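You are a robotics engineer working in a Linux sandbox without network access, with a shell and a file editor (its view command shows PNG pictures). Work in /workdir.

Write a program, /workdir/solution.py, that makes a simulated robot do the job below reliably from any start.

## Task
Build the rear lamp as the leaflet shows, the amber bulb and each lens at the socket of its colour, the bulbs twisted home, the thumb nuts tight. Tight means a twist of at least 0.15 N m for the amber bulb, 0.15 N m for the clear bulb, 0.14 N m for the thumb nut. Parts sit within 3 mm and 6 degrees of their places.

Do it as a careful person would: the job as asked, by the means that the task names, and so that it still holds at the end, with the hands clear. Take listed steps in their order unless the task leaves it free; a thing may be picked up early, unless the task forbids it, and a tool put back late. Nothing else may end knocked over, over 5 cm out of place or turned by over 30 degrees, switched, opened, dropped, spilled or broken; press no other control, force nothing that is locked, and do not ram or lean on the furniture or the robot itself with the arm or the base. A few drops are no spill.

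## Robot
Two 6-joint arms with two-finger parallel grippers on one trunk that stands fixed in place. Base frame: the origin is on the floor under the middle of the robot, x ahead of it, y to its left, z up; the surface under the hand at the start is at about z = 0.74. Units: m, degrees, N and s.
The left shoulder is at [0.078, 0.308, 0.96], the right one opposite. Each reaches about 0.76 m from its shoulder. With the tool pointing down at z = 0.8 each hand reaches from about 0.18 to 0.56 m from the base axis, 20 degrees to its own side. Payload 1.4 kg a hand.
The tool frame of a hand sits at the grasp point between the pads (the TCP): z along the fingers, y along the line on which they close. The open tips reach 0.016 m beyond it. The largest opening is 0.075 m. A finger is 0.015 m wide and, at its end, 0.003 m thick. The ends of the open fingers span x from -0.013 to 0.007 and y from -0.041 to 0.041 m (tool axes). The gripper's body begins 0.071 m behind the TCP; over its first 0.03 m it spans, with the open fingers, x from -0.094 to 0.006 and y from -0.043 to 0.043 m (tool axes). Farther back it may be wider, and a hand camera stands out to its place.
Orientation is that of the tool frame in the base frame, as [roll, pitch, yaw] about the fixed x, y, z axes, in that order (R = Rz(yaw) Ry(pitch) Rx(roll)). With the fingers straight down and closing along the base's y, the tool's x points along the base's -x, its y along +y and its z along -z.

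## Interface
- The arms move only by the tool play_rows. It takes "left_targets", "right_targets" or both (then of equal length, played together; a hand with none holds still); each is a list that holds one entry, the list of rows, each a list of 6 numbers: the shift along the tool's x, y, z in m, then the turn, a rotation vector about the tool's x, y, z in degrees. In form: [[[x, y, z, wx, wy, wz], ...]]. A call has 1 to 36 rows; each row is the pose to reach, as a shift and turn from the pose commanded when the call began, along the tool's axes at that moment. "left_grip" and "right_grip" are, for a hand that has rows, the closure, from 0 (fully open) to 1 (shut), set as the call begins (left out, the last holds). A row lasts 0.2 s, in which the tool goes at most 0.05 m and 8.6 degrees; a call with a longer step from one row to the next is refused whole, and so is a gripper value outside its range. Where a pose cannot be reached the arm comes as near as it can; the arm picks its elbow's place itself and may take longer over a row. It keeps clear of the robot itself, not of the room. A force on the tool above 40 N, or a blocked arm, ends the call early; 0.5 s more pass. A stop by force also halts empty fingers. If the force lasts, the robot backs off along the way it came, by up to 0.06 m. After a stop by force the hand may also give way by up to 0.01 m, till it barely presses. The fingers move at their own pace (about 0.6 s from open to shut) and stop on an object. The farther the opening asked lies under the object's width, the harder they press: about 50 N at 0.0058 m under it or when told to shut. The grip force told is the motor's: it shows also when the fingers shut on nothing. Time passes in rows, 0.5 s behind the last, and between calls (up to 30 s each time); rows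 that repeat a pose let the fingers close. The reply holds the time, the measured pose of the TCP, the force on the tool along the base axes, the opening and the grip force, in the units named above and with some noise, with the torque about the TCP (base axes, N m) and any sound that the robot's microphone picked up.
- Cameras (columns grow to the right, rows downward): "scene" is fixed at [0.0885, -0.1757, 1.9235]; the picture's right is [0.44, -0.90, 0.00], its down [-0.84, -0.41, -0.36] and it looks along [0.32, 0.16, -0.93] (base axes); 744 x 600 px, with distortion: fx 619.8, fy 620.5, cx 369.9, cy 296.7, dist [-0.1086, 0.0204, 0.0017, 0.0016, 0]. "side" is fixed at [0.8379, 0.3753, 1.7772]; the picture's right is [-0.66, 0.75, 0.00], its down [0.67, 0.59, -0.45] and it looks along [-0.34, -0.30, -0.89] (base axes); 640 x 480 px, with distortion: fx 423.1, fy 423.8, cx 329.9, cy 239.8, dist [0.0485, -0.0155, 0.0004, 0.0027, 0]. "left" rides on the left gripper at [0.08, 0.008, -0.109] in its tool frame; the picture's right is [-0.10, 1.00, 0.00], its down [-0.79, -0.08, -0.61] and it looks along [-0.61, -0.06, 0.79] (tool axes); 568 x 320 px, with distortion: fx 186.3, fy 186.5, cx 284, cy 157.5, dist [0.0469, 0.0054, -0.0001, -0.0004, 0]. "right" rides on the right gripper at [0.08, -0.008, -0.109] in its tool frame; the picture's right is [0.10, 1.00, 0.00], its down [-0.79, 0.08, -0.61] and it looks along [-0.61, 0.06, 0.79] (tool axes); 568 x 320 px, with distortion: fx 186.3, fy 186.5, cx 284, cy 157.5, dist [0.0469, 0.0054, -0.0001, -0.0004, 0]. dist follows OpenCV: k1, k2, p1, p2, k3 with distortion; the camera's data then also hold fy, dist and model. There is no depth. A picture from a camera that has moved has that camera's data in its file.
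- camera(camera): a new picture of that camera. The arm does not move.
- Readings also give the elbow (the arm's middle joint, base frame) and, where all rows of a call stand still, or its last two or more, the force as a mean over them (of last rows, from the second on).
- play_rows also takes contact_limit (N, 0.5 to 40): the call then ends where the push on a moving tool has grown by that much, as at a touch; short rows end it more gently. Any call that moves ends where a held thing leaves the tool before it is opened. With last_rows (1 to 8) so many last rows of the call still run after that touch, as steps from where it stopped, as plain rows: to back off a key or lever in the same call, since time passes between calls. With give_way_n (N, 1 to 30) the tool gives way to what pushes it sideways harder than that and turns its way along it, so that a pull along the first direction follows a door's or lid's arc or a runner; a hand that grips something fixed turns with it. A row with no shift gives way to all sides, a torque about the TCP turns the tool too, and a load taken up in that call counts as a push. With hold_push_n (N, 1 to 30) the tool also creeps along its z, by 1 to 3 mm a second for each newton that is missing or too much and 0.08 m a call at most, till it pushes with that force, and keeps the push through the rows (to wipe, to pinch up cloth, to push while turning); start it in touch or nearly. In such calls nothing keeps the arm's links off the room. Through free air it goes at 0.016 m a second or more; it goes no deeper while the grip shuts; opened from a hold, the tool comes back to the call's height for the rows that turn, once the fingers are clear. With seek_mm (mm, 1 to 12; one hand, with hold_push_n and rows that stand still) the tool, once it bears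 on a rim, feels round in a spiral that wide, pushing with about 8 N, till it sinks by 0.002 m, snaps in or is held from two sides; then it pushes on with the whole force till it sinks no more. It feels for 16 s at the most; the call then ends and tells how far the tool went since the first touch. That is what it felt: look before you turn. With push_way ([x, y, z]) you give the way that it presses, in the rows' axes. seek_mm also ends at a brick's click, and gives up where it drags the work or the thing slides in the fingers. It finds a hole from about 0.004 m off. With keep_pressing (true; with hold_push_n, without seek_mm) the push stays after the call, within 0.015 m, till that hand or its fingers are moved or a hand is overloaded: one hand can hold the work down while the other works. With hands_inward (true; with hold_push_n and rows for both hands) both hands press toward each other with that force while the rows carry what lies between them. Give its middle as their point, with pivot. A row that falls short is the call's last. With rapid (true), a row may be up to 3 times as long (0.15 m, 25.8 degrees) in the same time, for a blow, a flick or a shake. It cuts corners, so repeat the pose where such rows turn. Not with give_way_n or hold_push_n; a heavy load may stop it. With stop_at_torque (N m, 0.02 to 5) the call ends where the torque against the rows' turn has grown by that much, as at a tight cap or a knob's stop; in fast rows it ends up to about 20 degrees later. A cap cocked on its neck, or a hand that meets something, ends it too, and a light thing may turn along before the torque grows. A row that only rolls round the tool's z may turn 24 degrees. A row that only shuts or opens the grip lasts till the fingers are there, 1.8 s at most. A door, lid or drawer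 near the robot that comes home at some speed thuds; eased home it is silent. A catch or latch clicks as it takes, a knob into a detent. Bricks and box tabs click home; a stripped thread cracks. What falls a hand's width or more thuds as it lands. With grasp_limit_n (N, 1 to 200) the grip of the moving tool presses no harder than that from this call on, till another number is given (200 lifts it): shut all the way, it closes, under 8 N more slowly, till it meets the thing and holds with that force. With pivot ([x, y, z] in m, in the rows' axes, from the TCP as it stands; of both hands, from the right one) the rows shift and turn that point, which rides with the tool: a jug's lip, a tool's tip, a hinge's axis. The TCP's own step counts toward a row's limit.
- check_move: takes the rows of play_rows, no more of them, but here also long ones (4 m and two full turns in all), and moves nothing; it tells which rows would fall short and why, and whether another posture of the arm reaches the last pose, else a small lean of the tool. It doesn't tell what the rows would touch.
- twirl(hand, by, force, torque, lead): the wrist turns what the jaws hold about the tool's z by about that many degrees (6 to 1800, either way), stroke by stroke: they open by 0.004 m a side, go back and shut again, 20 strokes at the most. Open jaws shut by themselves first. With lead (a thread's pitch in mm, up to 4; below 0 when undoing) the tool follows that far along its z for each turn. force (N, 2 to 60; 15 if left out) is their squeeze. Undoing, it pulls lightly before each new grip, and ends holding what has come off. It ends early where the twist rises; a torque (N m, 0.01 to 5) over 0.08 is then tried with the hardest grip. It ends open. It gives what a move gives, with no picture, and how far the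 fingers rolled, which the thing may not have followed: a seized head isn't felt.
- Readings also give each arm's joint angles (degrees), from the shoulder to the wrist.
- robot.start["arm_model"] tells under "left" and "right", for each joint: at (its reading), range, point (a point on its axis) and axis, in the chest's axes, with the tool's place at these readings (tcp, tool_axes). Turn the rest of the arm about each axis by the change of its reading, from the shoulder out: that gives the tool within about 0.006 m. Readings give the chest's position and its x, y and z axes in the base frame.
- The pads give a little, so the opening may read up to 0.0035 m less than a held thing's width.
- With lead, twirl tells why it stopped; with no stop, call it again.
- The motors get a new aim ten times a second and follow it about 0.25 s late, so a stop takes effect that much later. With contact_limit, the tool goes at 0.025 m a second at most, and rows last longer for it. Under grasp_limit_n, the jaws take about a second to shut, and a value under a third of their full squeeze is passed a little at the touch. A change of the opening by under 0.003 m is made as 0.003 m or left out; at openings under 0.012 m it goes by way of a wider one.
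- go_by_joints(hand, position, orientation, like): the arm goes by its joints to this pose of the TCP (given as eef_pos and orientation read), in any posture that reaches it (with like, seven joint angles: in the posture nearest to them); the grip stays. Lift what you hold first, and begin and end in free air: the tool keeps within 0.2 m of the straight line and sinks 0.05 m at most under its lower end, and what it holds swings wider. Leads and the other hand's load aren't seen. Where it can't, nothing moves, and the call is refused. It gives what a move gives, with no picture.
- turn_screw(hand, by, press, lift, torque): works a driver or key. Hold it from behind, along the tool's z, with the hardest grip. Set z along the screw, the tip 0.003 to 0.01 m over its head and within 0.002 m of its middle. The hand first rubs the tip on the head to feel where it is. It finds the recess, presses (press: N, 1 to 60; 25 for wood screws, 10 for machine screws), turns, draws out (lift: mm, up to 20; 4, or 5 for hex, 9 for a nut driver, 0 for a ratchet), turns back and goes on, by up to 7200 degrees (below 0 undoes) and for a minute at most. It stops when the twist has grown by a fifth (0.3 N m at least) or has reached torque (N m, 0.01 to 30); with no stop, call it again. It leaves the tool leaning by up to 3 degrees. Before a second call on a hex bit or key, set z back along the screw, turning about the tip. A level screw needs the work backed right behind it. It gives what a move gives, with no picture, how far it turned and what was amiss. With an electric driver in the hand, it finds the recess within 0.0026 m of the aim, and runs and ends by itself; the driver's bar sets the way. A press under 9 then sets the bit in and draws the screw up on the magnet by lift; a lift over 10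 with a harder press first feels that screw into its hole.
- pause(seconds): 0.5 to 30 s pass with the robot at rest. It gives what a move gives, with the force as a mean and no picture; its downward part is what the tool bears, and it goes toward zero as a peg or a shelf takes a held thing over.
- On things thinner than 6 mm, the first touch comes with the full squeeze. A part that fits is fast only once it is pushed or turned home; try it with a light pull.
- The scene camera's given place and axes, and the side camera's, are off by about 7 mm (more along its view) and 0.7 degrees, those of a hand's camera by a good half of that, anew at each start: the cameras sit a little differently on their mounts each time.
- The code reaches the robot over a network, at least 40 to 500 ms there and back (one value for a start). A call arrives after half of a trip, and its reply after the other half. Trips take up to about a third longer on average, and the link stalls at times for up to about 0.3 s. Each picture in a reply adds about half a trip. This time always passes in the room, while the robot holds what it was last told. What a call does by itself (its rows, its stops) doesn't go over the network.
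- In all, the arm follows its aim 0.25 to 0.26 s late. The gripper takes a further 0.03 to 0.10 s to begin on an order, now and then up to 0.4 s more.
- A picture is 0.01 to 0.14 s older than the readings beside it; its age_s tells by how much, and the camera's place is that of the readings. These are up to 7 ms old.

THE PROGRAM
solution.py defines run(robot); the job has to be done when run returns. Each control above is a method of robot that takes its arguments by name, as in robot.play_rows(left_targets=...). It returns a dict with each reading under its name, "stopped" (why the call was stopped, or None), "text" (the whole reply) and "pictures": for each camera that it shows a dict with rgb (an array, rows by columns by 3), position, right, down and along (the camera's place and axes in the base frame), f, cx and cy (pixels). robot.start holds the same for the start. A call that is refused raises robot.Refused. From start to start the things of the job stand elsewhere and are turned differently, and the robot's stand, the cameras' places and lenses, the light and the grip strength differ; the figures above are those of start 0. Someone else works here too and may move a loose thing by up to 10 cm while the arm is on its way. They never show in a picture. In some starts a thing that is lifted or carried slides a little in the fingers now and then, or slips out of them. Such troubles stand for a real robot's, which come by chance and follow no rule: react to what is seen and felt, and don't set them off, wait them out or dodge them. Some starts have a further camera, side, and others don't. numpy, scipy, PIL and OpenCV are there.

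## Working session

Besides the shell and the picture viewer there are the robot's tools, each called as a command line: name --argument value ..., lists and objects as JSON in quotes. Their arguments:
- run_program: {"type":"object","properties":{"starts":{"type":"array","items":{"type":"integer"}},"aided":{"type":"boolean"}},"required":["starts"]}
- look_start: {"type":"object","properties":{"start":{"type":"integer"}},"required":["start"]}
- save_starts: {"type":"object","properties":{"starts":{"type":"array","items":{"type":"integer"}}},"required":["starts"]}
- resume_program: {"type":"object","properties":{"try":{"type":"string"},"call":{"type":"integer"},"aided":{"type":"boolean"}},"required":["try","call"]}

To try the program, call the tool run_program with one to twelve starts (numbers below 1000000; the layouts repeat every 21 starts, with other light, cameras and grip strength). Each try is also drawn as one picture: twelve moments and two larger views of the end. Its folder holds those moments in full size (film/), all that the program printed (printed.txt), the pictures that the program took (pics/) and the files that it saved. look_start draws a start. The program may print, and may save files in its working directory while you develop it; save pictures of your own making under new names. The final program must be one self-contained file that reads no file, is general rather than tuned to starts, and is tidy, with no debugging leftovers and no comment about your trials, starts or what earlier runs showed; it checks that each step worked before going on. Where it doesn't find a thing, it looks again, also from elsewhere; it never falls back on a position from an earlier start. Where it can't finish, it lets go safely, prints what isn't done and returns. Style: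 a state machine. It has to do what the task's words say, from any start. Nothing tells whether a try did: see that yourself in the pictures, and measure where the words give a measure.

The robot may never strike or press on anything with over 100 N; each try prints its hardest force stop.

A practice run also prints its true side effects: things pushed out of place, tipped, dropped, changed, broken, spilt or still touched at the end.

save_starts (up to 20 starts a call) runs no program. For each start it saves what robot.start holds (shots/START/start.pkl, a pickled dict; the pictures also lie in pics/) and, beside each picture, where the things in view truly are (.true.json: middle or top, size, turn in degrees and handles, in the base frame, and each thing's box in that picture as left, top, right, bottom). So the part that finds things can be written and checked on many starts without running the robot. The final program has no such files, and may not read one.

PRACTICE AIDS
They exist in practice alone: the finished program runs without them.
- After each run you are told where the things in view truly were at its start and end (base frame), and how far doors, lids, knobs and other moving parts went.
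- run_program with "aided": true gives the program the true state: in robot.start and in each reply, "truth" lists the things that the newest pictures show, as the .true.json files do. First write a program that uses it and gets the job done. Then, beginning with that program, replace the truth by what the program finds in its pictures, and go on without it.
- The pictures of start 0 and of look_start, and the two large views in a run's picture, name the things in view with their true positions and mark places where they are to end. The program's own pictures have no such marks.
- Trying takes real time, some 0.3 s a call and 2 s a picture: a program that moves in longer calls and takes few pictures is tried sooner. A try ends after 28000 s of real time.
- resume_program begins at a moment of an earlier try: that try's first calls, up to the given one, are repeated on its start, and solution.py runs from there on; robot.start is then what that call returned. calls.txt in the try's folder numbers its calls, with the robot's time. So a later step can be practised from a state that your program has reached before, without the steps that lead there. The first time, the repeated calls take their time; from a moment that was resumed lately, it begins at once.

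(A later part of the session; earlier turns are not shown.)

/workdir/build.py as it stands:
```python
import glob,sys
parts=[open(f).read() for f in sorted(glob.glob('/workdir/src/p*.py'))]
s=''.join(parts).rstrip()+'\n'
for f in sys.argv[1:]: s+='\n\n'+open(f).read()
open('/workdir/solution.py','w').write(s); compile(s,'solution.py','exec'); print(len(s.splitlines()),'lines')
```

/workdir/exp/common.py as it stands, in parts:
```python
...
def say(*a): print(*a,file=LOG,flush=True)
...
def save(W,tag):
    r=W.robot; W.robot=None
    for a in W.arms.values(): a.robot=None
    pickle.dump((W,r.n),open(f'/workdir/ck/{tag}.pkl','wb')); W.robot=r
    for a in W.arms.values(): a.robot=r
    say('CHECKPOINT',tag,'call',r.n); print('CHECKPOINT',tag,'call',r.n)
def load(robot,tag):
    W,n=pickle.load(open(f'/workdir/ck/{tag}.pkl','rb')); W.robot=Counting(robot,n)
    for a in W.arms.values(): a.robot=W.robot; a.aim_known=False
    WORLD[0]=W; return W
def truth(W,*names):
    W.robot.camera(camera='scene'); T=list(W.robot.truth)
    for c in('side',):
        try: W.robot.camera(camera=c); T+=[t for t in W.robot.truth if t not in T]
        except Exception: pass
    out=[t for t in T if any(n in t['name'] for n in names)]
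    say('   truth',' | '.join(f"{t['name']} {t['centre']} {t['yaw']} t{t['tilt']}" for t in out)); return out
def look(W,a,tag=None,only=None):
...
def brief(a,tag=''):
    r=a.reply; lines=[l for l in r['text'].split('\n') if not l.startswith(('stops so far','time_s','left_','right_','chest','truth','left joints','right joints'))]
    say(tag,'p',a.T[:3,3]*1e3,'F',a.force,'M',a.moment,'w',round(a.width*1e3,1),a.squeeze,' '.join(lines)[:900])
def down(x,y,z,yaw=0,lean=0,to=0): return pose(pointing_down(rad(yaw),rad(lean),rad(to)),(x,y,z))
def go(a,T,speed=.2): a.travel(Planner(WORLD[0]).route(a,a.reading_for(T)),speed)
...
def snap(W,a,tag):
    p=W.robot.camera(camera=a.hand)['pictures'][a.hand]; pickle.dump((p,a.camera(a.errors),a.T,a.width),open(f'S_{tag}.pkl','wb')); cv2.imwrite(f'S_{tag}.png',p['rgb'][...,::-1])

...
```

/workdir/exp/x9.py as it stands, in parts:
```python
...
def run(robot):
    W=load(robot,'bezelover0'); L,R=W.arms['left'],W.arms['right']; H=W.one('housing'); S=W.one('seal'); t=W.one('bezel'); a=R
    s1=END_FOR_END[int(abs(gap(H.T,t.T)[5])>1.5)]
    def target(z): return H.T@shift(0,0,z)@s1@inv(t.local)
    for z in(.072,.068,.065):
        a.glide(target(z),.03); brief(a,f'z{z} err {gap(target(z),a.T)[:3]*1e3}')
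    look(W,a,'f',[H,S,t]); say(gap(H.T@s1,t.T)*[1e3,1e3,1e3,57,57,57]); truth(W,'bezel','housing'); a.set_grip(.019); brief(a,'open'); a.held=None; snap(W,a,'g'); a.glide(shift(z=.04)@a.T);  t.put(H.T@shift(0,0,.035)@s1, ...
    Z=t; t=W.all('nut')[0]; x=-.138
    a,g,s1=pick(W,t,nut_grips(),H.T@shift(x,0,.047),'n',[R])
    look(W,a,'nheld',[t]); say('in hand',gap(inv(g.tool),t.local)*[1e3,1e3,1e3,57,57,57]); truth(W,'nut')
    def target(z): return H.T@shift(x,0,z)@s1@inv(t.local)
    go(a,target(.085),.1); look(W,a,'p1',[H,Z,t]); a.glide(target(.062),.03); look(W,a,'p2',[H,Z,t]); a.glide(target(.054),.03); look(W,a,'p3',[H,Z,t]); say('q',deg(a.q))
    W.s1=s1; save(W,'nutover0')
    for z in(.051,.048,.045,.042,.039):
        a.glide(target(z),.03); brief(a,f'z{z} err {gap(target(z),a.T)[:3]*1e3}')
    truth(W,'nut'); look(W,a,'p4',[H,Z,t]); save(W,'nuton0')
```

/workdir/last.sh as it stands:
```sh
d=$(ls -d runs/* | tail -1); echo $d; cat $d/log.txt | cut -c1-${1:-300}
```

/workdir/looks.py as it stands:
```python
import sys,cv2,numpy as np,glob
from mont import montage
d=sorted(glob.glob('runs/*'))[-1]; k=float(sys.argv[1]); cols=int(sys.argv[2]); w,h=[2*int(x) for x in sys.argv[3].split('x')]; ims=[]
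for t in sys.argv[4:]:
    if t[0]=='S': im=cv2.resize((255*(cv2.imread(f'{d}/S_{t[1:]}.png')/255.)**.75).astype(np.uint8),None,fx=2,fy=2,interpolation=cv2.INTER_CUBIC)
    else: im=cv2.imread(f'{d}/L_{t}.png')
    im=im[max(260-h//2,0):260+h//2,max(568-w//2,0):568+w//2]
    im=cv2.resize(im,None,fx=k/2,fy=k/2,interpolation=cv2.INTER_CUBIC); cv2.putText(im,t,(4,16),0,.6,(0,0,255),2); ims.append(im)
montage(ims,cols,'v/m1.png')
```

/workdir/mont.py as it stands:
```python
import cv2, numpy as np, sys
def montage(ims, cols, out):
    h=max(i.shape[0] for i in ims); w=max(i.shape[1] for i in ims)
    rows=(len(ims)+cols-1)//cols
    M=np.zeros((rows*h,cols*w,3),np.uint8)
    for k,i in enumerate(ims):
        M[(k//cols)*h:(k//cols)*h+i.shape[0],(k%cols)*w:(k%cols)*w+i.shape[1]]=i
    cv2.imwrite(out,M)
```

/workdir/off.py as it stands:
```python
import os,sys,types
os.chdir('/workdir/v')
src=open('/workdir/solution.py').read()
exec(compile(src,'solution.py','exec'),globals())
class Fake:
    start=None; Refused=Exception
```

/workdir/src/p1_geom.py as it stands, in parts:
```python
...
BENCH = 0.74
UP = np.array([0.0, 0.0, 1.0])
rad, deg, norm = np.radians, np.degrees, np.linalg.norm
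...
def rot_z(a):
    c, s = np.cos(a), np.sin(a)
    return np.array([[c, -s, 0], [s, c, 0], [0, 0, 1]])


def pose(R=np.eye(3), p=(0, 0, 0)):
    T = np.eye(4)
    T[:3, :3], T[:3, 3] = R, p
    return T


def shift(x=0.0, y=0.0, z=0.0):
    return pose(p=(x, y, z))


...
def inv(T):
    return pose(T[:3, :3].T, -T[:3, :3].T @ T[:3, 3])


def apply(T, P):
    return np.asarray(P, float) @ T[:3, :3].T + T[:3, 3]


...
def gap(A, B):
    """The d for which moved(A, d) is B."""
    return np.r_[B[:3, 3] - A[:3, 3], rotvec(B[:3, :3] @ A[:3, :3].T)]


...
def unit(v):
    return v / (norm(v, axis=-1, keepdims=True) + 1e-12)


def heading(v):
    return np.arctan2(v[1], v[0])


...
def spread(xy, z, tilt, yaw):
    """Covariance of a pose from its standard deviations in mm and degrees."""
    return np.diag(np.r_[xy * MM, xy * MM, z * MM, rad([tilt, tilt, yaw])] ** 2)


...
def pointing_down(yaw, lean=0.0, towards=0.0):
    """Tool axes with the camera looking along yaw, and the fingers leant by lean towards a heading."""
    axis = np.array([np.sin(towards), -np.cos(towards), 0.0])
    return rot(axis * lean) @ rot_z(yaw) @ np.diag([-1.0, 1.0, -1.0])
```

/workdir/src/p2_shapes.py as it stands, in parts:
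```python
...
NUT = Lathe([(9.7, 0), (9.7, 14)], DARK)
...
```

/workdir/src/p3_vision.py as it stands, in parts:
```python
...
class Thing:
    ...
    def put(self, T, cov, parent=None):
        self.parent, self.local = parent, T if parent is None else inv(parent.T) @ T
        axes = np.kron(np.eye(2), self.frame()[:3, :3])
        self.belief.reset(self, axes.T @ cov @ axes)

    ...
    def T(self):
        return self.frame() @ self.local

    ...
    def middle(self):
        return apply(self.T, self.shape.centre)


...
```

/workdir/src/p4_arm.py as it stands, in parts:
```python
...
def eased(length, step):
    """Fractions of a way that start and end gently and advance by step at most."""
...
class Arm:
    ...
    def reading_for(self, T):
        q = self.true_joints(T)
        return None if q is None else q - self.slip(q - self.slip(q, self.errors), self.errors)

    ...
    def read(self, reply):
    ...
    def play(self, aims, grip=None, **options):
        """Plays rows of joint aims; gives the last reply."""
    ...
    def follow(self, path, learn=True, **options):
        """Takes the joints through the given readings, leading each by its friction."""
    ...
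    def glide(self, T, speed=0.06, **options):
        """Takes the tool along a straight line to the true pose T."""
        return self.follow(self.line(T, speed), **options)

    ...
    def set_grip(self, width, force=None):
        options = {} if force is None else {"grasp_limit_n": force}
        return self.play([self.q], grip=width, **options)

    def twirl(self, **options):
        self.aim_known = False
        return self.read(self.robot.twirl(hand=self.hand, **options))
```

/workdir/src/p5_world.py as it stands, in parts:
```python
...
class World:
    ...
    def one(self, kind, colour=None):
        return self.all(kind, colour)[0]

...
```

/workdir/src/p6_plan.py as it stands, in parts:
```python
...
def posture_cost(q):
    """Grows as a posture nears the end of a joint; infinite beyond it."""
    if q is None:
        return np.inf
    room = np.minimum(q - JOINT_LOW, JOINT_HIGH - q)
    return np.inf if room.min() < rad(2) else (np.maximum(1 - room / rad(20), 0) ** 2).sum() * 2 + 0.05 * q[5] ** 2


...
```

View /workdir/v/m1.png

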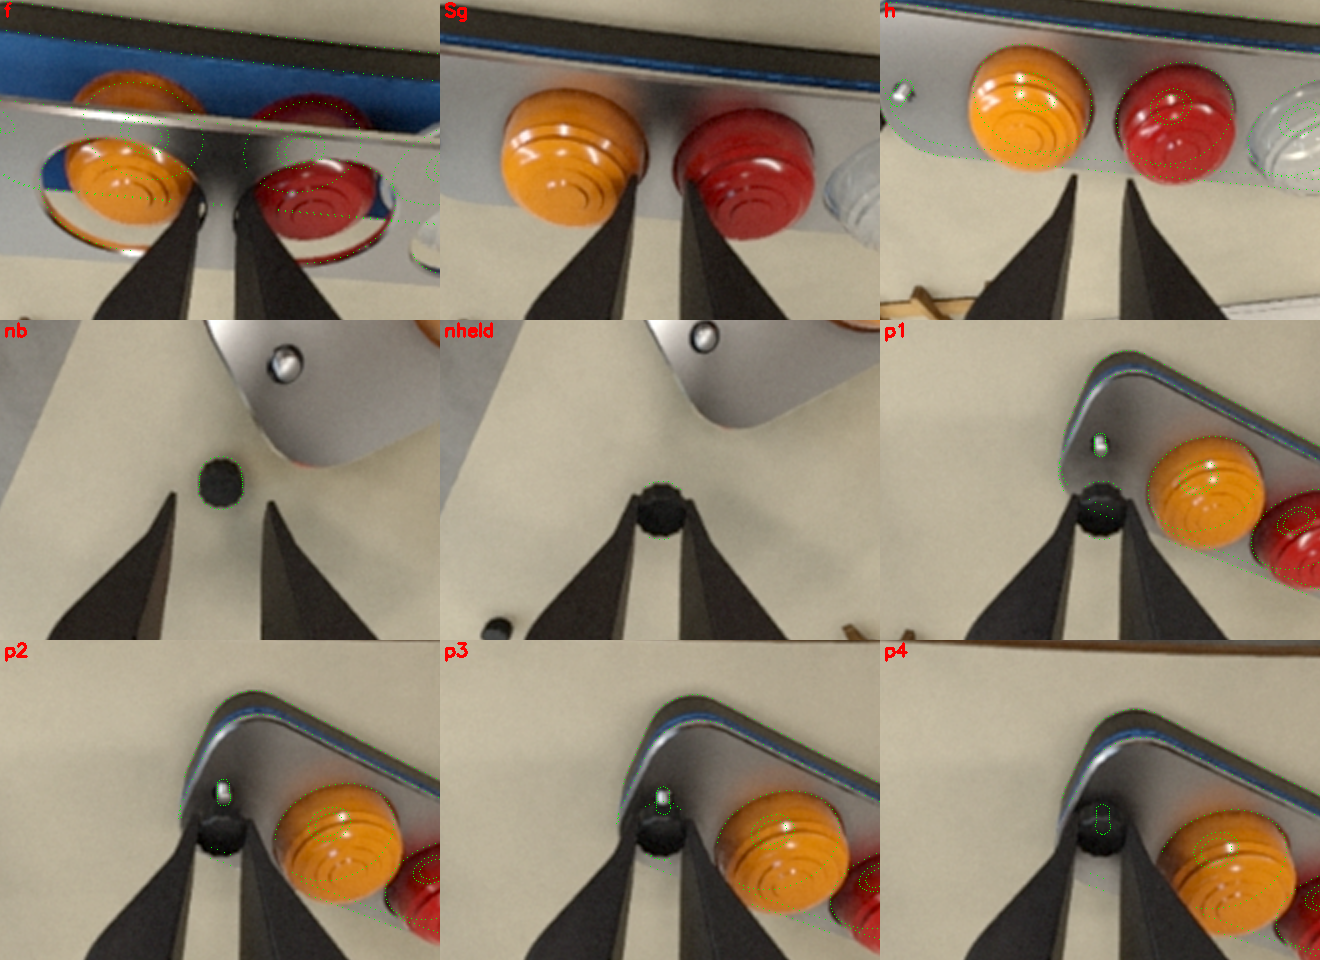

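```bash
cd /workdir; cat > exp/x10.py <<'E'
def run(robot):
    W=load(robot,'nutover0'); L,R=W.arms['left'],W.arms['right']
    R.glide(shift(z=.05)@R.T); go(R,down(.38,-.03,.97,60)); nut=R.held.middle(); say(nut)
    for k,(hd,el,d) in enumerate(((-50,0,.1),(-50,0,.065),(-50,15,.065))):
        z=np.array([np.cos(rad(hd))*np.cos(rad(el)),np.sin(rad(hd))*np.cos(rad(el)),np.sin(rad(el))]); y=unit(np.cross(z,UP)); x=np.cross(y,z)
        best=None
        for roll in(0,90,-90,180,60,-60):
            Rm=np.c_[x,y,z]@rot_z(rad(roll)); T=pose(Rm,nut-Rm@(np.array([.08,.008,-.109])+d*np.array([-.12,0,.99])))
            q=L.reading_for(T); say(roll,None if q is None else deg(q))
            if posture_cost(q)<np.inf and best is None: best=T
        if best is None: continue
        if k==0: go(L,pose(best[:3,:3],best[:3,3]+[-.03,.08,.03]))
        L.glide(best); snap(W,L,str(k))
E
python3 build.py exp/common.py exp/x10.py; cat > d1.py <<'E'
exec(open('/workdir/off.py').read())
W=load(Fake(),'nutover0'); L,R=W.arms['left'],W.arms['right']
print(deg(R.reading_for(down(.38,-.03,.97,60))))
nut=np.array([.38,-.03,.955])
for k,(hd,el,d) in enumerate(((-50,0,.1),(-50,0,.065),(-50,15,.065))):
        z=np.array([np.cos(rad(hd))*np.cos(rad(el)),np.sin(rad(hd))*np.cos(rad(el)),np.sin(rad(el))]); y=unit(np.cross(z,UP)); x=np.cross(y,z)
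        for roll in(0,90,-90,180,60,-60):
            Rm=np.c_[x,y,z]@rot_z(rad(roll)); T=pose(Rm,nut-Rm@(np.array([.08,.008,-.109])+d*np.array([-.12,0,.99])))
            q=L.reading_for(T); print(roll,None if q is None else deg(q),posture_cost(q))
E
python3 d1.py
```

```text
1106 lines
[ 43.58  45.86  41.57  89.93   0.53 -20.16]
0 [-40.74  59.23 133.75 -98.03   7.52 177.76] inf
90 [-23.92  32.74 132.59 -70.04  24.28 -90.88] 0.2530372226900086
-90 [-61.92  32.46 140.91 -78.12 -13.57  88.04] 0.9783766402425134
180 [-43.19   6.82 136.09 -47.34   5.09  -1.43] 3.1201612666604103e-05
60 [ -25.58   45.14  132.25  -82.25   22.63 -120.76] inf
-60 [-58.69  46.46 139.14 -90.51 -10.36 117.92] inf
0 [-41.74  60.82 125.18 -91.06   6.53 177.75] inf
90 [-25.68  36.74 123.83 -65.33  22.53 -90.9 ] 0.126371329400732
-90 [-61.54  35.94 132.06 -72.78 -13.19  88.04] 0.42096297528156673
180 [-43.94  12.81 127.42 -44.73   4.34  -1.44] 3.140904368273931e-05
60 [ -27.29   48.18  123.52  -76.59   20.92 -120.77] inf
-60 [-58.54  48.69 130.4  -84.02 -10.2  117.92] inf
0 [ -42.58   72.4   109.88 -102.66    5.27  175.59] inf
90 [-25.83  47.73 121.22 -90.34  21.36 -97.72] inf
-90 [-61.42  47.97 127.84 -96.02 -12.88  90.75] inf
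180 [-43.44  17.93 137.48 -75.14   4.44  -3.36] 0.5142354698065874
60 [ -28.32   60.18  114.62  -96.03   18.98 -126.86] inf
-60 [ -58.18   60.88  120.13 -101.23   -9.76  119.79] inf
```

```bash
cd /workdir; sed -i 's/down(.38,-.03,.97,60)/down(.38,-.03,.92,40)/; s/((-50,0,.1),(-50,0,.065),(-50,15,.065))/((-50,0,.1),(-50,0,.065),(-50,0,.045))/' exp/x10.py; python3 build.py exp/common.py exp/x10.py
```

```text
1106 lines
```

resume_program --try "022_start0" --call 416

```text
start 0: the program ran to its end; ended at 547 s after 11 calls; force stops 0; side effects: lamp nut is still touched; picture: runs/023_start0/film.png
truly, at the start (base frame, m): lamp housing middle [0.462, -0.117, 0.764], turned 173.0 degrees; reflector bowl middle [0.479, 0.098, 0.756], turned -64.0 degrees; amber lens middle [0.442, -0.479, 0.759], turned 168.0 degrees; reflector bowl middle [0.584, 0.096, 0.756], turned 13.0 degrees; red lens middle [0.444, -0.245, 0.759], turned 2.0 degrees; reflector bowl middle [0.579, -0.001, 0.756], turned -159.0 degrees; clear lens middle [0.427, -0.356, 0.759], turned -78.0 degrees; blue seal middle [0.65, 0.306, 0.758], turned -89.0 degrees; chrome bezel middle [0.584, -0.371, 0.76], turned -100.0 degrees; amber bulb middle [0.326, 0.207, 0.751], turned 19.0 degrees; clear bulb middle [0.314, 0.299, 0.751], turned 114.0 degrees; clear bulb middle [0.319, 0.421, 0.751], turned 124.0 degrees; thumb nut middle [0.36, -0.216, 0.747], turned -160.0 degrees; thumb nut middle [0.349, -0.401, 0.747], turned 122.0 degrees; bulb block middle [0.383, 0.276, 0.748], turned -90.0 degrees; reflector block middle [0.478, 0.306, 0.747], turned -90.0 degrees
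truly, at the end (base frame, m): lamp housing middle [0.389, -0.03, 0.764], turned 66.0 degrees; amber lens middle [0.365, -0.101, 0.791], turned -116.0 degrees; red lens middle [0.396, -0.032, 0.791], turned 38.0 degrees; clear lens middle [0.426, 0.035, 0.791], turned -32.0 degrees; blue seal middle [0.395, -0.033, 0.771], turned -114.0 degrees; chrome bezel middle [0.396, -0.033, 0.779], turned -114.0 degrees; amber bulb middle [0.326, 0.207, 0.751], turned 19.0 degrees; clear bulb middle [0.319, 0.421, 0.751], turned 124.0 degrees; thumb nut middle [0.378, -0.03, 0.909], turned -61.0 degrees; thumb nut middle [0.349, -0.401, 0.747], turned 122.0 degrees; leaflet middle [0.771, -0.122, 0.873], turned -91.0 degrees; bulb block middle [0.383, 0.276, 0.748], turned -90.0 degrees; reflector block middle [0.478, 0.306, 0.747], turned -90.0 degrees; bezel rest middle [0.584, -0.371, 0.748], turned -100.0 degrees; seal rest middle [0.649, 0.306, 0.748], turned -89.0 degrees
```

```bash
cd /workdir; sh last.sh 260 | head -8; python3 looks.py 1.2 2 568x320 S0 S1 S2
```

```text
runs/023_start0
[ 0.38 -0.03  0.9 ]
0 [ -40.43   71.47  126.81 -103.46    7.83  177.76]
90 [-23.6   44.09 131.34 -80.26  24.6  -90.88]
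-90 [-61.7   45.43 139.05 -89.38 -13.35  88.04]
180 [-42.88  16.08 140.44 -61.06   5.39  -1.43]
60 [ -25.26   57.06  128.25  -90.3    22.95 -120.76]
-60 [-58.45  59.44 134.46 -98.96 -10.12 117.92]
```

View /workdir/v/m1.png

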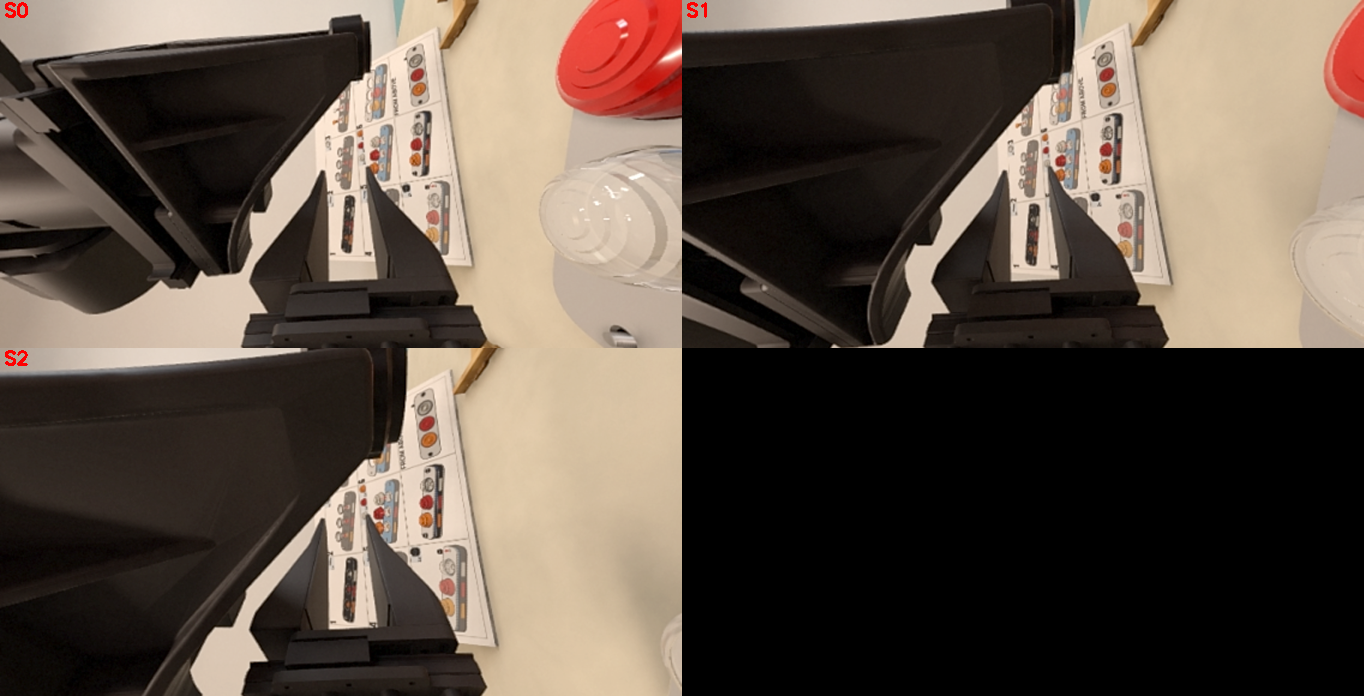

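```bash
cd /workdir; python3 -c "
import cv2,numpy as np
from mont import montage
ims=[]
for t,b in(('0',(255,0,330,85)),('1',(275,0,350,85))):
    im=cv2.imread(f'runs/023_start0/S_{t}.png')[b[1]:b[3],b[0]:b[2]]; ims.append(cv2.resize((255*(im/255.)**.45).astype(np.uint8),None,fx=7,fy=7,interpolation=cv2.INTER_CUBIC))
for t,b in(('nb',(250,105,325,190)),('na',(250,80,325,165)),('nc',(250,110,325,195))):
    im=cv2.imread(f'runs/022_start0/S_{t}.png')[b[1]:b[3],b[0]:b[2]]; ims.append(cv2.resize((255*(im/255.)**.45).astype(np.uint8),None,fx=7,fy=7,interpolation=cv2.INTER_CUBIC))
montage(ims,3,'v/m1.png')"
```

```text
(no output)
```

View /workdir/v/m1.png

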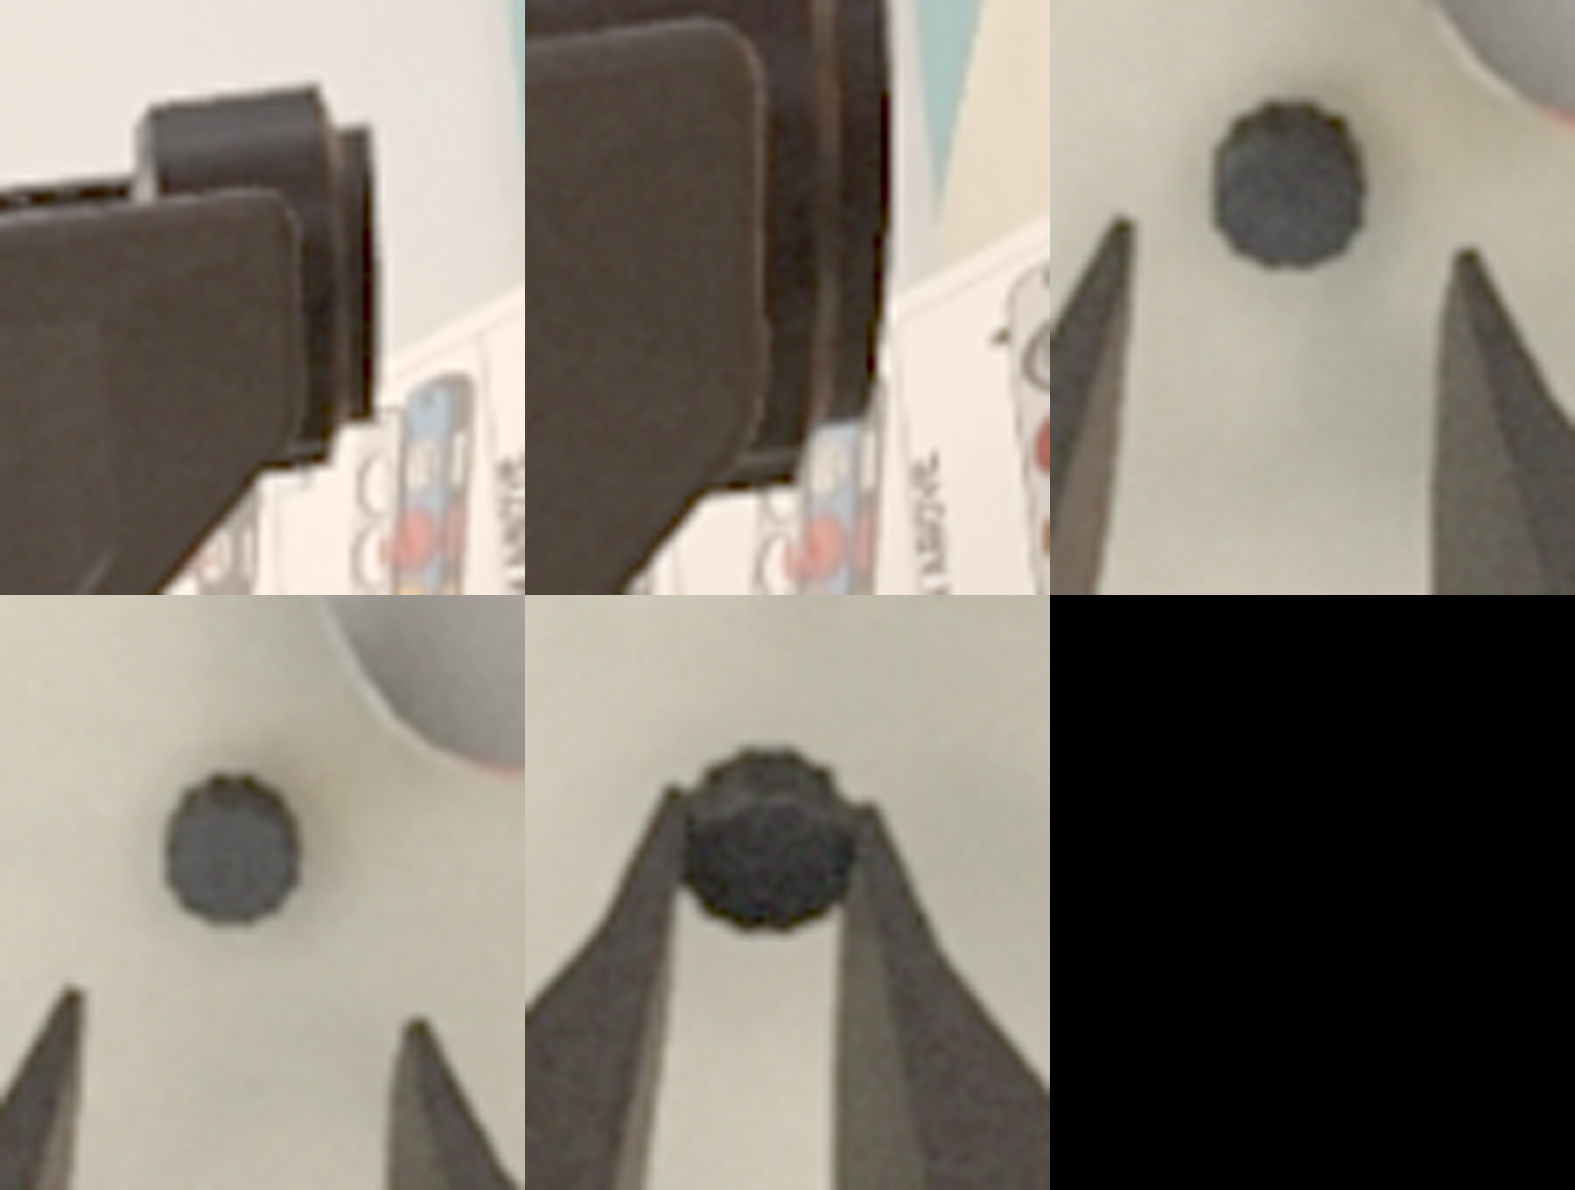

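```bash
cd /workdir; sed -i 's/^NUT = .*/NUT = Lathe([(7.8, 0), (7.8, 2.95), (9.7, 3), (9.7, 13), (8.5, 14)], DARK)/' src/p2_shapes.py
cat > exp/x11.py <<'E'
def run(robot):
    W=load(robot,'nutover0'); L,R=W.arms['left'],W.arms['right']; H=W.one('housing'); a=R; t=a.held; Z=W.one('bezel'); x=-.138
    t.parts=[(NUT,np.eye(4))]; t.shape=NUT
    say(t.local[:3,3]*1e3); T=t.local.copy(); T[:3,3]=[0,0,.0211]; t.put(a.T@T,spread(1.5,.3,.5,.5),a)
    a.glide(shift(x=-.04,y=-.03,z=.02)@a.T); look(W,a,'h',[t]); say(t.local[:3,3]*1e3)
    def target(z): return H.T@shift(x,0,z)@W.s1@inv(t.local)
    a.glide(target(.065),.03); look(W,a,'p2',[H,Z]); a.glide(target(.056),.03); look(W,a,'p3',[H,Z]); say(H.T[:3,3]*1e3,apply(H.T,(x,0,0))*1e3)
    for z in(.052,.049,.046,.043):
        a.glide(target(z),.03); brief(a,f'z{z} err {gap(target(z),a.T)[:3]*1e3}')
    say('nut est',t.middle()*1e3); truth(W,'nut'); save(W,'nuton0')
    for k in range(6):
        a.glide(target(.043)@pose(rot_z(rad(20*(k+1)))),.1); brief(a,f'turn {k}'); truth(W,'nut')
    save(W,'nutturn0')
    for k in range(3):
        a.twirl(by=360,force=15,lead=1.0); brief(a,'twirl'); truth(W,'nut')
E
python3 build.py exp/common.py exp/x11.py
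```

```text
1108 lines
```

resume_program --try "022_start0" --call 416 --aided true

```text
start 0: the program ran to its end; ended at 710 s after 40 calls; force stops 0; side effects: none; picture: runs/024_start0/film.png
truly, at the start (base frame, m): lamp housing middle [0.462, -0.117, 0.764], turned 173.0 degrees; reflector bowl middle [0.479, 0.098, 0.756], turned -64.0 degrees; amber lens middle [0.442, -0.479, 0.759], turned 168.0 degrees; reflector bowl middle [0.584, 0.096, 0.756], turned 13.0 degrees; red lens middle [0.444, -0.245, 0.759], turned 2.0 degrees; reflector bowl middle [0.579, -0.001, 0.756], turned -159.0 degrees; clear lens middle [0.427, -0.356, 0.759], turned -78.0 degrees; blue seal middle [0.65, 0.306, 0.758], turned -89.0 degrees; chrome bezel middle [0.584, -0.371, 0.76], turned -100.0 degrees; amber bulb middle [0.326, 0.207, 0.751], turned 19.0 degrees; clear bulb middle [0.314, 0.299, 0.751], turned 114.0 degrees; clear bulb middle [0.319, 0.421, 0.751], turned 124.0 degrees; thumb nut middle [0.36, -0.216, 0.747], turned -160.0 degrees; thumb nut middle [0.349, -0.401, 0.747], turned 122.0 degrees; bulb block middle [0.383, 0.276, 0.748], turned -90.0 degrees; reflector block middle [0.478, 0.306, 0.747], turned -90.0 degrees
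truly, at the end (base frame, m): lamp housing middle [0.387, -0.029, 0.764], turned 66.0 degrees; amber lens middle [0.363, -0.099, 0.791], turned -118.0 degrees; red lens middle [0.394, -0.032, 0.791], turned 37.0 degrees; clear lens middle [0.425, 0.035, 0.791], turned -33.0 degrees; blue seal middle [0.394, -0.032, 0.771], turned -114.0 degrees; chrome bezel middle [0.393, -0.032, 0.779], turned -114.0 degrees; amber bulb middle [0.326, 0.207, 0.751], turned 19.0 degrees; clear bulb middle [0.319, 0.421, 0.751], turned 124.0 degrees; thumb nut middle [0.337, -0.158, 0.793], turned -15.0 degrees; thumb nut middle [0.349, -0.401, 0.747], turned 122.0 degrees; bezel rest middle [0.584, -0.371, 0.748], turned -100.0 degrees; bulb block middle [0.383, 0.276, 0.748], turned -90.0 degrees; reflector block middle [0.478, 0.306, 0.747], turned -90.0 degrees; leaflet middle [0.771, -0.122, 0.873], turned -91.0 degrees
CHECKPOINT nuton0 call 429
CHECKPOINT nutturn0 call 447
```

```bash
cd /workdir; sh last.sh 600 | sed 's/| thumb nut .0.349.*//'
```

```text
runs/024_start0
[-1.41  0.18 23.94]
look h nut 1.00/23 [-0.97 -0.22 -0.07]
[ 0.94 -0.28 21.13]
look p2 housing 0.89/149 [-0.79 -0.06 -0.06] | bezel 0.81/267 [-0.3  -0.15  0.23]
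look p3 housing 0.91/147 [0.17 0.19 0.01] | bezel 0.84/264 [0.02 0.03 0.52]
[395.01 -32.78 741.29] [ 339.41 -159.09  741.59]
z0.052 err [-0.26 -0.16  1.2 ] p [ 340.19 -158.97  815.92] F [-0.4 -0.9  2.1] M [ 0.05  0.05 -0.02] w 18.8 19.6 
z0.049 err [-0.95 -0.48  0.54] p [ 339.5  -159.3   812.26] F [-0.5 -1.3  2.3] M [ 0.03  0.05 -0.05] w 18.8 19.1 
z0.046 err [ 0.24 -0.02  1.81] p [ 340.69 -158.85  810.52] F [ 1.  -0.4  1.1] M [ 0.03  0.08 -0.08] w 18.8 19.3 
z0.043 err [0.92 0.24 1.35] p [ 341.37 -158.6   807.07] F [1.5 0.1 5. ] M [-0.06  0.04 -0.03] w 18.8 19.0 
nut est [ 340.33 -158.69  792.94]
   truth thumb nut [0.34, -0.159, 0.795] -105.0 t0 
CHECKPOINT nuton0 call 429
turn 0 p [ 341.75 -158.97  807.15] F [ 4.1  1.2 -0.3] M [0.04 0.04 0.06] w 18.8 18.7 
   truth thumb nut [0.34, -0.159, 0.795] -125.0 t0 
turn 1 p [ 341.56 -159.11  806.93] F [3.6 1.  0.7] M [ 0.   -0.06  0.07] w 18.8 19.5 
   truth thumb nut [0.34, -0.159, 0.795] -145.0 t0 
turn 2 p [ 341.61 -158.45  807.06] F [2.4 0.3 0.2] M [ 0.03 -0.08  0.04] w 18.8 18.0 
   truth thumb nut [0.34, -0.159, 0.795] -167.0 t0 
turn 3 p [ 341.65 -159.17  806.79] F [ 3.   1.6 -0.6] M [-0.1   0.01  0.07] w 18.5 17.9 
   truth thumb nut [0.34, -0.159, 0.795] 172.0 t0 
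turn 4 p [ 340.96 -158.43  806.23] F [ 4.4 -1.1  1.4] M [-0.01  0.08  0.07] w 18.5 18.2 
   truth thumb nut [0.34, -0.159, 0.794] 155.0 t0 
turn 5 p [ 330.41 -155.23  806.01] F [ 5.4 -1.3 -1.4] M [0.07 0.08 0.03] w 18.5 18.1 
   truth thumb nut [0.332, -0.156, 0.794] 156.0 t0 
CHECKPOINT nutturn0 call 447
twirl p [ 342.8  -156.95  805.22] F [1.7 0.3 0.8] M [-0.06  0.03  0.04] w 74.9 0.0 fingers rolled: 340.0 strokes: 3
   truth thumb nut [0.333, -0.157, 0.794] 174.0 t0 
twirl p [ 336.62 -159.69  795.99] F [2.8 2.9 0. ] M [-0.08  0.03  0.04] w 19.5 13.6 fingers rolled: 3.0 strokes: 3 stopped: the arm has no room for the strokes
   truth thumb nut [0.335, -0.157, 0.794] 169.0 t0 
twirl p [ 344.09 -157.91  806.08] F [1.5 0.4 0.7] M [ 0.01 -0.01  0.04] w 74.9 0.0 fingers rolled: 197.0 strokes: 3
   truth thumb nut [0.337, -0.158, 0.793] -15.0 t0 
```

```bash
cd /workdir; cat > exp/x12.py <<'E'
def run(robot):
    W=load(robot,'nuton0'); L,R=W.arms['left'],W.arms['right']; H=W.one('housing'); a=R; t=a.held; Z=W.one('bezel'); x=-.138
    a.set_grip(.03); a.held=None; brief(a,'open'); truth(W,'nut')
    c=apply(H.T,(x,0,0)); z=.048
    def G(yaw,z): return pose(pointing_down(yaw),(c[0],c[1],BENCH+z+.001+.020))
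    ys=[y for y in rad(np.arange(-180,181,5)) if posture_cost(a.reading_for(G(y,z)))<1.2]; say(deg(ys[0]),deg(ys[-1]),deg(a.reading_for(G(ys[0],z))),deg(a.reading_for(G(ys[-1],z))))
    y0=heading(-a.T[:3,0])
    def arc(y0,y1,z0,z1,step=8): return [a.reading_for(G(y0+(y1-y0)*s,z0+(z1-z0)*s)) for s in eased(abs(y1-y0),rad(step))]
    for k in range(14):
        a.follow(arc(y0,ys[-1],z,z)); brief(a,f'back {gap(G(ys[-1],z),a.T)[:3]*1e3}'); a.set_grip(0,20); a.play([a.q]); y0=ys[-1]; o=[]; tight=False
        for y1 in np.linspace(ys[-1],ys[0],6)[1:]:
            a.follow(arc(y0,y1,z,z-.0001)); y0=y1; z-=.0001; o.append(f'{a.moment[2]:.2f}/{deg(a.aim[5]-a.q[5]):.1f}/{a.T[2,3]*1e3:.1f}/{a.width*1e3:.1f}')
        say(' '.join(o)); a.set_grip(.03); tr=truth(W,'nut','bezel','housing'); z=[t for t in tr if abs(t['centre'][1]+.159)<.02][0]['centre'][2]-.747
        save(W,f'st{k}')
E
python3 build.py exp/common.py exp/x12.py
```

```text
1107 lines
```

resume_program --try "024_start0" --call 429 --aided true

```text
start 0: the program ran to its end; ended at 849 s after 159 calls; force stops 0; side effects: none; picture: runs/025_start0/film.png
truly, at the start (base frame, m): lamp housing middle [0.462, -0.117, 0.764], turned 173.0 degrees; reflector bowl middle [0.479, 0.098, 0.756], turned -64.0 degrees; amber lens middle [0.442, -0.479, 0.759], turned 168.0 degrees; reflector bowl middle [0.584, 0.096, 0.756], turned 13.0 degrees; red lens middle [0.444, -0.245, 0.759], turned 2.0 degrees; reflector bowl middle [0.579, -0.001, 0.756], turned -159.0 degrees; clear lens middle [0.427, -0.356, 0.759], turned -78.0 degrees; blue seal middle [0.65, 0.306, 0.758], turned -89.0 degrees; chrome bezel middle [0.584, -0.371, 0.76], turned -100.0 degrees; amber bulb middle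 [0.326, 0.207, 0.751], turned 19.0 degrees; clear bulb middle [0.314, 0.299, 0.751], turned 114.0 degrees; clear bulb middle [0.319, 0.421, 0.751], turned 124.0 degrees; thumb nut middle [0.36, -0.216, 0.747], turned -160.0 degrees; thumb nut middle [0.349, -0.401, 0.747], turned 122.0 degrees; bulb block middle [0.383, 0.276, 0.748], turned -90.0 degrees; reflector block middle [0.478, 0.306, 0.747], turned -90.0 degrees
truly, at the end (base frame, m): lamp housing middle [0.387, -0.028, 0.764], turned 65.0 degrees; amber lens middle [0.363, -0.099, 0.791], turned -117.0 degrees; red lens middle [0.394, -0.031, 0.791], turned 37.0 degrees; clear lens middle [0.425, 0.036, 0.791], turned -33.0 degrees; blue seal middle [0.394, -0.031, 0.771], turned -115.0 degrees; chrome bezel middle [0.394, -0.032, 0.779], turned -115.0 degrees; amber bulb middle [0.326, 0.207, 0.751], turned 19.0 degrees; clear bulb middle [0.319, 0.421, 0.751], turned 124.0 degrees; thumb nut middle [0.336, -0.156, 0.789], turned -130.0 degrees; thumb nut middle [0.349, -0.401, 0.747], turned 122.0 degrees; bezel rest middle [0.584, -0.371, 0.748], turned -100.0 degrees; bulb block middle [0.383, 0.276, 0.748], turned -90.0 degrees; reflector block middle [0.478, 0.306, 0.747], turned -90.0 degrees; leaflet middle [0.771, -0.122, 0.873], turned -91.0 degrees
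CHECKPOINT st0 call 444
CHECKPOINT st1 call 455
CHECKPOINT st2 call 466
CHECKPOINT st3 call 477
CHECKPOINT st4 call 488
CHECKPOINT st5 call 499
CHECKPOINT st6 call 510
CHECKPOINT st7 call 521
CHECKPOINT st8 call 532
CHECKPOINT st9 call 543
CHECKPOINT st10 call 554
CHECKPOINT st11 call 565
CHECKPOINT st12 call 576
CHECKPOINT st13 call 588
```

```bash
cd /workdir; sh last.sh 600 | sed 's/| thumb nut .0.349.*//' | grep -v CHECK; grep -i -c crack runs/025*/calls.txt
```

```text
runs/025_start0
open p [ 341.37 -158.66  807.07] F [0.3 0.1 0.4] M [ 0.01 -0.01  0.01] w 29.7 0.0 
   truth thumb nut [0.34, -0.159, 0.795] -105.0 t0 
-90.0 140.0 [ 20.75  16.01 127.74  33.7    0.74 106.77] [  36.69   16.66  126.65   34.01    0.6  -107.04]
back [ 0.33 -0.52  0.27] p [ 339.75 -159.61  809.27] F [ 3.8  2.1 -0.8] M [ 0.02  0.05 -0.06] w 29.7 0.1 
0.07/1.6/808.8/18.8 0.08/1.5/808.9/18.5 0.08/1.5/809.0/18.5 0.05/1.7/809.0/18.5 0.05/1.6/808.5/18.5
   truth lamp housing [0.389, -0.03, 0.764] 66.0 t0 | chrome bezel [0.396, -0.033, 0.779] -114.0 t0 | thumb nut [0.34, -0.159, 0.794] 19.0 t0 
back [-0.39 -1.47  0.31] p [ 339.02 -160.55  808.31] F [ 3.5  3.5 -0.8] M [ 0.02  0.06 -0.03] w 29.7 0.0 
0.06/1.9/807.7/19.1 0.04/1.5/807.4/19.1 0.07/1.5/808.0/19.1 0.07/1.6/807.6/19.1 0.08/1.7/807.3/19.1
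   truth lamp housing [0.388, -0.03, 0.764] 66.0 t0 | chrome bezel [0.395, -0.033, 0.779] -114.0 t0 | thumb nut [0.339, -0.159, 0.793] 153.0 t0 
back [-1.62 -2.15 -0.04] p [ 337.8  -161.24  806.96] F [ 2.4  2.6 -1.5] M [ 0.01  0.05 -0.07] w 30.0 0.2 
0.09/1.8/806.9/19.1 0.04/1.8/806.8/19.1 0.06/1.7/807.1/19.1 0.04/1.5/806.7/19.1 0.01/1.3/806.0/19.1
   truth lamp housing [0.388, -0.03, 0.764] 66.0 t0 | chrome bezel [0.395, -0.033, 0.779] -114.0 t0 | thumb nut [0.338, -0.159, 0.793] -79.0 t0 
back [-0.99 -0.87  0.43] p [ 338.43 -159.96  807.43] F [ 2.8  2.1 -1.4] M [-0.02  0.05  0.  ] w 30.0 0.1 
0.08/1.2/806.9/18.5 0.06/1.5/807.0/18.5 0.07/1.6/807.3/18.5 0.06/1.6/806.8/18.5 0.06/1.5/806.3/18.5
   truth lamp housing [0.388, -0.03, 0.764] 66.0 t0 | chrome bezel [0.395, -0.033, 0.779] -114.0 t0 | thumb nut [0.338, -0.159, 0.792] 53.0 t0 
back [-1.33 -1.7  -0.16] p [ 338.08 -160.79  805.84] F [ 3.5  2.6 -0.5] M [ 0.    0.04 -0.04] w 29.7 0.0 
0.04/1.4/805.3/19.1 0.05/1.6/805.7/19.1 0.06/1.6/805.7/19.1 0.06/1.8/805.3/19.1 0.04/1.4/805.0/19.1
   truth lamp housing [0.388, -0.03, 0.764] 66.0 t0 | chrome bezel [0.395, -0.033, 0.779] -114.0 t0 | thumb nut [0.338, -0.159, 0.792] -174.0 t0 
back [-1.4  -0.68 -0.57] p [ 338.01 -159.77  805.43] F [ 3.4  2.9 -0.9] M [ 0.02  0.05 -0.03] w 30.0 0.1 
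0.06/1.4/805.2/18.8 0.08/1.4/805.2/18.8 0.06/1.6/805.3/18.8 0.08/1.3/805.0/18.8 0.06/1.6/804.5/18.8
   truth lamp housing [0.387, -0.03, 0.764] 66.0 t0 | chrome bezel [0.394, -0.033, 0.779] -114.0 t0 | thumb nut [0.336, -0.159, 0.791] -48.0 t0 
back [1.16 0.19 0.28] p [ 340.57 -158.9   805.28] F [ 2.9  2.1 -1.5] M [ 0.    0.05 -0.01] w 29.7 0.1 
0.08/1.5/805.1/18.5 0.05/1.4/804.8/18.5 0.04/1.3/805.1/18.5 0.05/1.7/804.7/18.5 0.05/1.8/804.2/18.5
   truth lamp housing [0.387, -0.03, 0.764] 66.0 t0 | chrome bezel [0.394, -0.033, 0.779] -114.0 t0 | thumb nut [0.336, -0.158, 0.79] 90.0 t0 
back [1.69 0.11 0.07] p [ 341.1  -158.98  804.07] F [ 3.5  2.4 -1.8] M [-0.02  0.04 -0.05] w 29.7 0.0 
0.07/1.3/803.7/19.1 0.08/1.4/803.8/19.1 0.05/1.0/803.7/19.1 0.05/1.7/803.5/19.1 0.06/1.7/803.0/19.1
   truth lamp housing [0.388, -0.03, 0.764] 66.0 t0 | chrome bezel [0.395, -0.033, 0.779] -114.0 t0 | thumb nut [0.337, -0.158, 0.79] -137.0 t0 
back [1.71 0.79 0.8 ] p [ 341.12 -158.3   804.8 ] F [ 3.3  2.6 -1.1] M [-0.01  0.02 -0.02] w 30.0 0.0 
0.09/1.4/804.3/19.1 0.05/1.6/804.4/19.1 0.07/1.5/804.6/19.1 0.08/1.7/804.1/19.1 0.02/1.8/803.5/19.1
   truth lamp housing [0.388, -0.029, 0.764] 66.0 t0 | chrome bezel [0.395, -0.033, 0.779] -114.0 t0 | thumb nut [0.338, -0.158, 0.789] -9.0 t0 
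back [1.15 0.81 0.97] p [ 340.56 -158.28  803.97] F [ 2.8  2.2 -0.1] M [ 0.02  0.02 -0.06] w 30.0 0.0 
0.04/1.3/803.4/18.5 0.11/1.7/803.6/18.5 0.16/2.1/803.8/19.1 0.12/1.6/802.8/18.8 0.22/2.6/802.4/18.8
   truth lamp housing [0.388, -0.029, 0.764] 66.0 t0 | chrome bezel [0.395, -0.033, 0.779] -114.0 t0 | thumb nut [0.337, -0.158, 0.789] -123.0 t0 
back [ 0.51  0.57 -0.88] p [ 339.92 -158.52  802.12] F [ 3.5  3.2 -0.6] M [-0.08  0.01 -0.05] w 29.7 0.0 
0.13/1.8/802.1/18.8 0.24/2.2/803.0/18.8 0.20/2.1/803.0/19.1 0.09/1.8/802.5/19.1 0.21/2.1/801.9/18.8
   truth lamp housing [0.388, -0.029, 0.764] 66.0 t0 | chrome bezel [0.395, -0.032, 0.779] -115.0 t0 | thumb nut [0.337, -0.158, 0.789] -125.0 t0 
back [ 1.8   0.49 -0.83] p [ 341.21 -158.6   802.17] F [ 3.4  2.6 -2.2] M [-0.01  0.04 -0.04] w 29.7 0.1 
0.05/1.6/803.4/18.8 0.22/2.5/803.6/18.8 0.15/2.1/803.5/19.1 0.14/1.8/803.2/19.1 0.15/2.1/802.6/18.8
   truth lamp housing [0.388, -0.029, 0.764] 66.0 t0 | chrome bezel [0.395, -0.032, 0.779] -115.0 t0 | thumb nut [0.337, -0.157, 0.789] -126.0 t0 
back [ 0.3  -0.19  0.53] p [ 339.72 -159.28  803.53] F [ 1.   1.6 -0.9] M [-0.02  0.04 -0.02] w 29.7 0.0 
0.03/1.5/803.6/18.8 0.29/2.6/803.6/18.8 0.22/2.5/803.9/19.1 0.17/2.3/803.1/19.1 0.12/1.9/802.4/18.5
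   truth lamp housing [0.388, -0.029, 0.764] 66.0 t0 | chrome bezel [0.395, -0.032, 0.779] -115.0 t0 | thumb nut [0.337, -0.157, 0.789] -128.0 t0 
back [ 0.69 -0.47 -1.2 ] p [ 340.1  -159.55  801.8 ] F [ 3.5  2.2 -1.6] M [ 0.    0.04 -0.06] w 29.7 0.2 
0.08/1.6/802.4/18.8 0.22/2.3/802.8/18.8 0.24/2.4/802.9/19.1 0.11/2.0/802.9/18.8 -0.02/0.0/799.2/0.0
   truth lamp housing [0.387, -0.028, 0.764] 65.0 t0 | chrome bezel [0.394, -0.032, 0.779] -115.0 t0 | thumb nut [0.336, -0.156, 0.789] -130.0 t0 
0
```

```bash
cd /workdir; cat > exp/x13.py <<'E'
def run(robot):
    W=load(robot,'st8'); L,R=W.arms['left'],W.arms['right']; H=W.one('housing'); a=R; Z=W.one('bezel'); x=-.138
    c=np.array([.338,-.158]); z=.042
    def G(yaw,z): return pose(pointing_down(yaw),(c[0],c[1],BENCH+z+.001+.019))
    y0=heading(-a.T[:3,0])
    def arc(y0,y1,z0,z1,step=8): return [a.reading_for(G(y0+(y1-y0)*s,z0+(z1-z0)*s)) for s in eased(abs(y1-y0),rad(step))]
    for k in range(2):
        a.follow(arc(y0,rad(130),z,z)); a.set_grip(0,60); a.play([a.q]); y0=rad(130)
        for y1 in rad(np.arange(120,-81,-10)):
            a.follow(arc(y0,y1,z,z,5),learn=False); y0=y1; brief(a,f'{deg(heading(-a.T[:3,0])):.0f} lead {deg(a.aim[5]-a.q[5]):.1f}')
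            if a.moment[2]>.12: truth(W,'nut','bezel')
            if a.moment[2]>1.2 or a.width<.01: return
        a.set_grip(.03)
E
python3 build.py exp/common.py exp/x13.py
```

```text
1106 lines
```

resume_program --try "025_start0" --call 532 --aided true

```text
start 0: the program ran to its end; ended at 839 s after 115 calls; force stops 0; side effects: none; picture: runs/026_start0/film.png
truly, at the start (base frame, m): lamp housing middle [0.462, -0.117, 0.764], turned 173.0 degrees; reflector bowl middle [0.479, 0.098, 0.756], turned -64.0 degrees; amber lens middle [0.442, -0.479, 0.759], turned 168.0 degrees; reflector bowl middle [0.584, 0.096, 0.756], turned 13.0 degrees; red lens middle [0.444, -0.245, 0.759], turned 2.0 degrees; reflector bowl middle [0.579, -0.001, 0.756], turned -159.0 degrees; clear lens middle [0.427, -0.356, 0.759], turned -78.0 degrees; blue seal middle [0.65, 0.306, 0.758], turned -89.0 degrees; chrome bezel middle [0.584, -0.371, 0.76], turned -100.0 degrees; amber bulb middle [0.326, 0.207, 0.751], turned 19.0 degrees; clear bulb middle [0.314, 0.299, 0.751], turned 114.0 degrees; clear bulb middle [0.319, 0.421, 0.751], turned 124.0 degrees; thumb nut middle [0.36, -0.216, 0.747], turned -160.0 degrees; thumb nut middle [0.349, -0.401, 0.747], turned 122.0 degrees; bulb block middle [0.383, 0.276, 0.748], turned -90.0 degrees; reflector block middle [0.478, 0.306, 0.747], turned -90.0 degrees
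truly, at the end (base frame, m): lamp housing middle [0.386, -0.028, 0.764], turned 64.0 degrees; amber lens middle [0.36, -0.098, 0.791], turned -118.0 degrees; red lens middle [0.393, -0.03, 0.791], turned 36.0 degrees; clear lens middle [0.425, 0.036, 0.791], turned -35.0 degrees; blue seal middle [0.392, -0.031, 0.771], turned -116.0 degrees; chrome bezel middle [0.393, -0.031, 0.779], turned -116.0 degrees; amber bulb middle [0.326, 0.207, 0.751], turned 19.0 degrees; clear bulb middle [0.319, 0.421, 0.751], turned 124.0 degrees; thumb nut middle [0.332, -0.155, 0.789], turned -158.0 degrees; thumb nut middle [0.349, -0.401, 0.747], turned 122.0 degrees; bezel rest middle [0.584, -0.371, 0.748], turned -100.0 degrees; bulb block middle [0.383, 0.276, 0.748], turned -90.0 degrees; reflector block middle [0.478, 0.306, 0.747], turned -90.0 degrees; leaflet middle [0.771, -0.122, 0.873], turned -91.0 degrees
```

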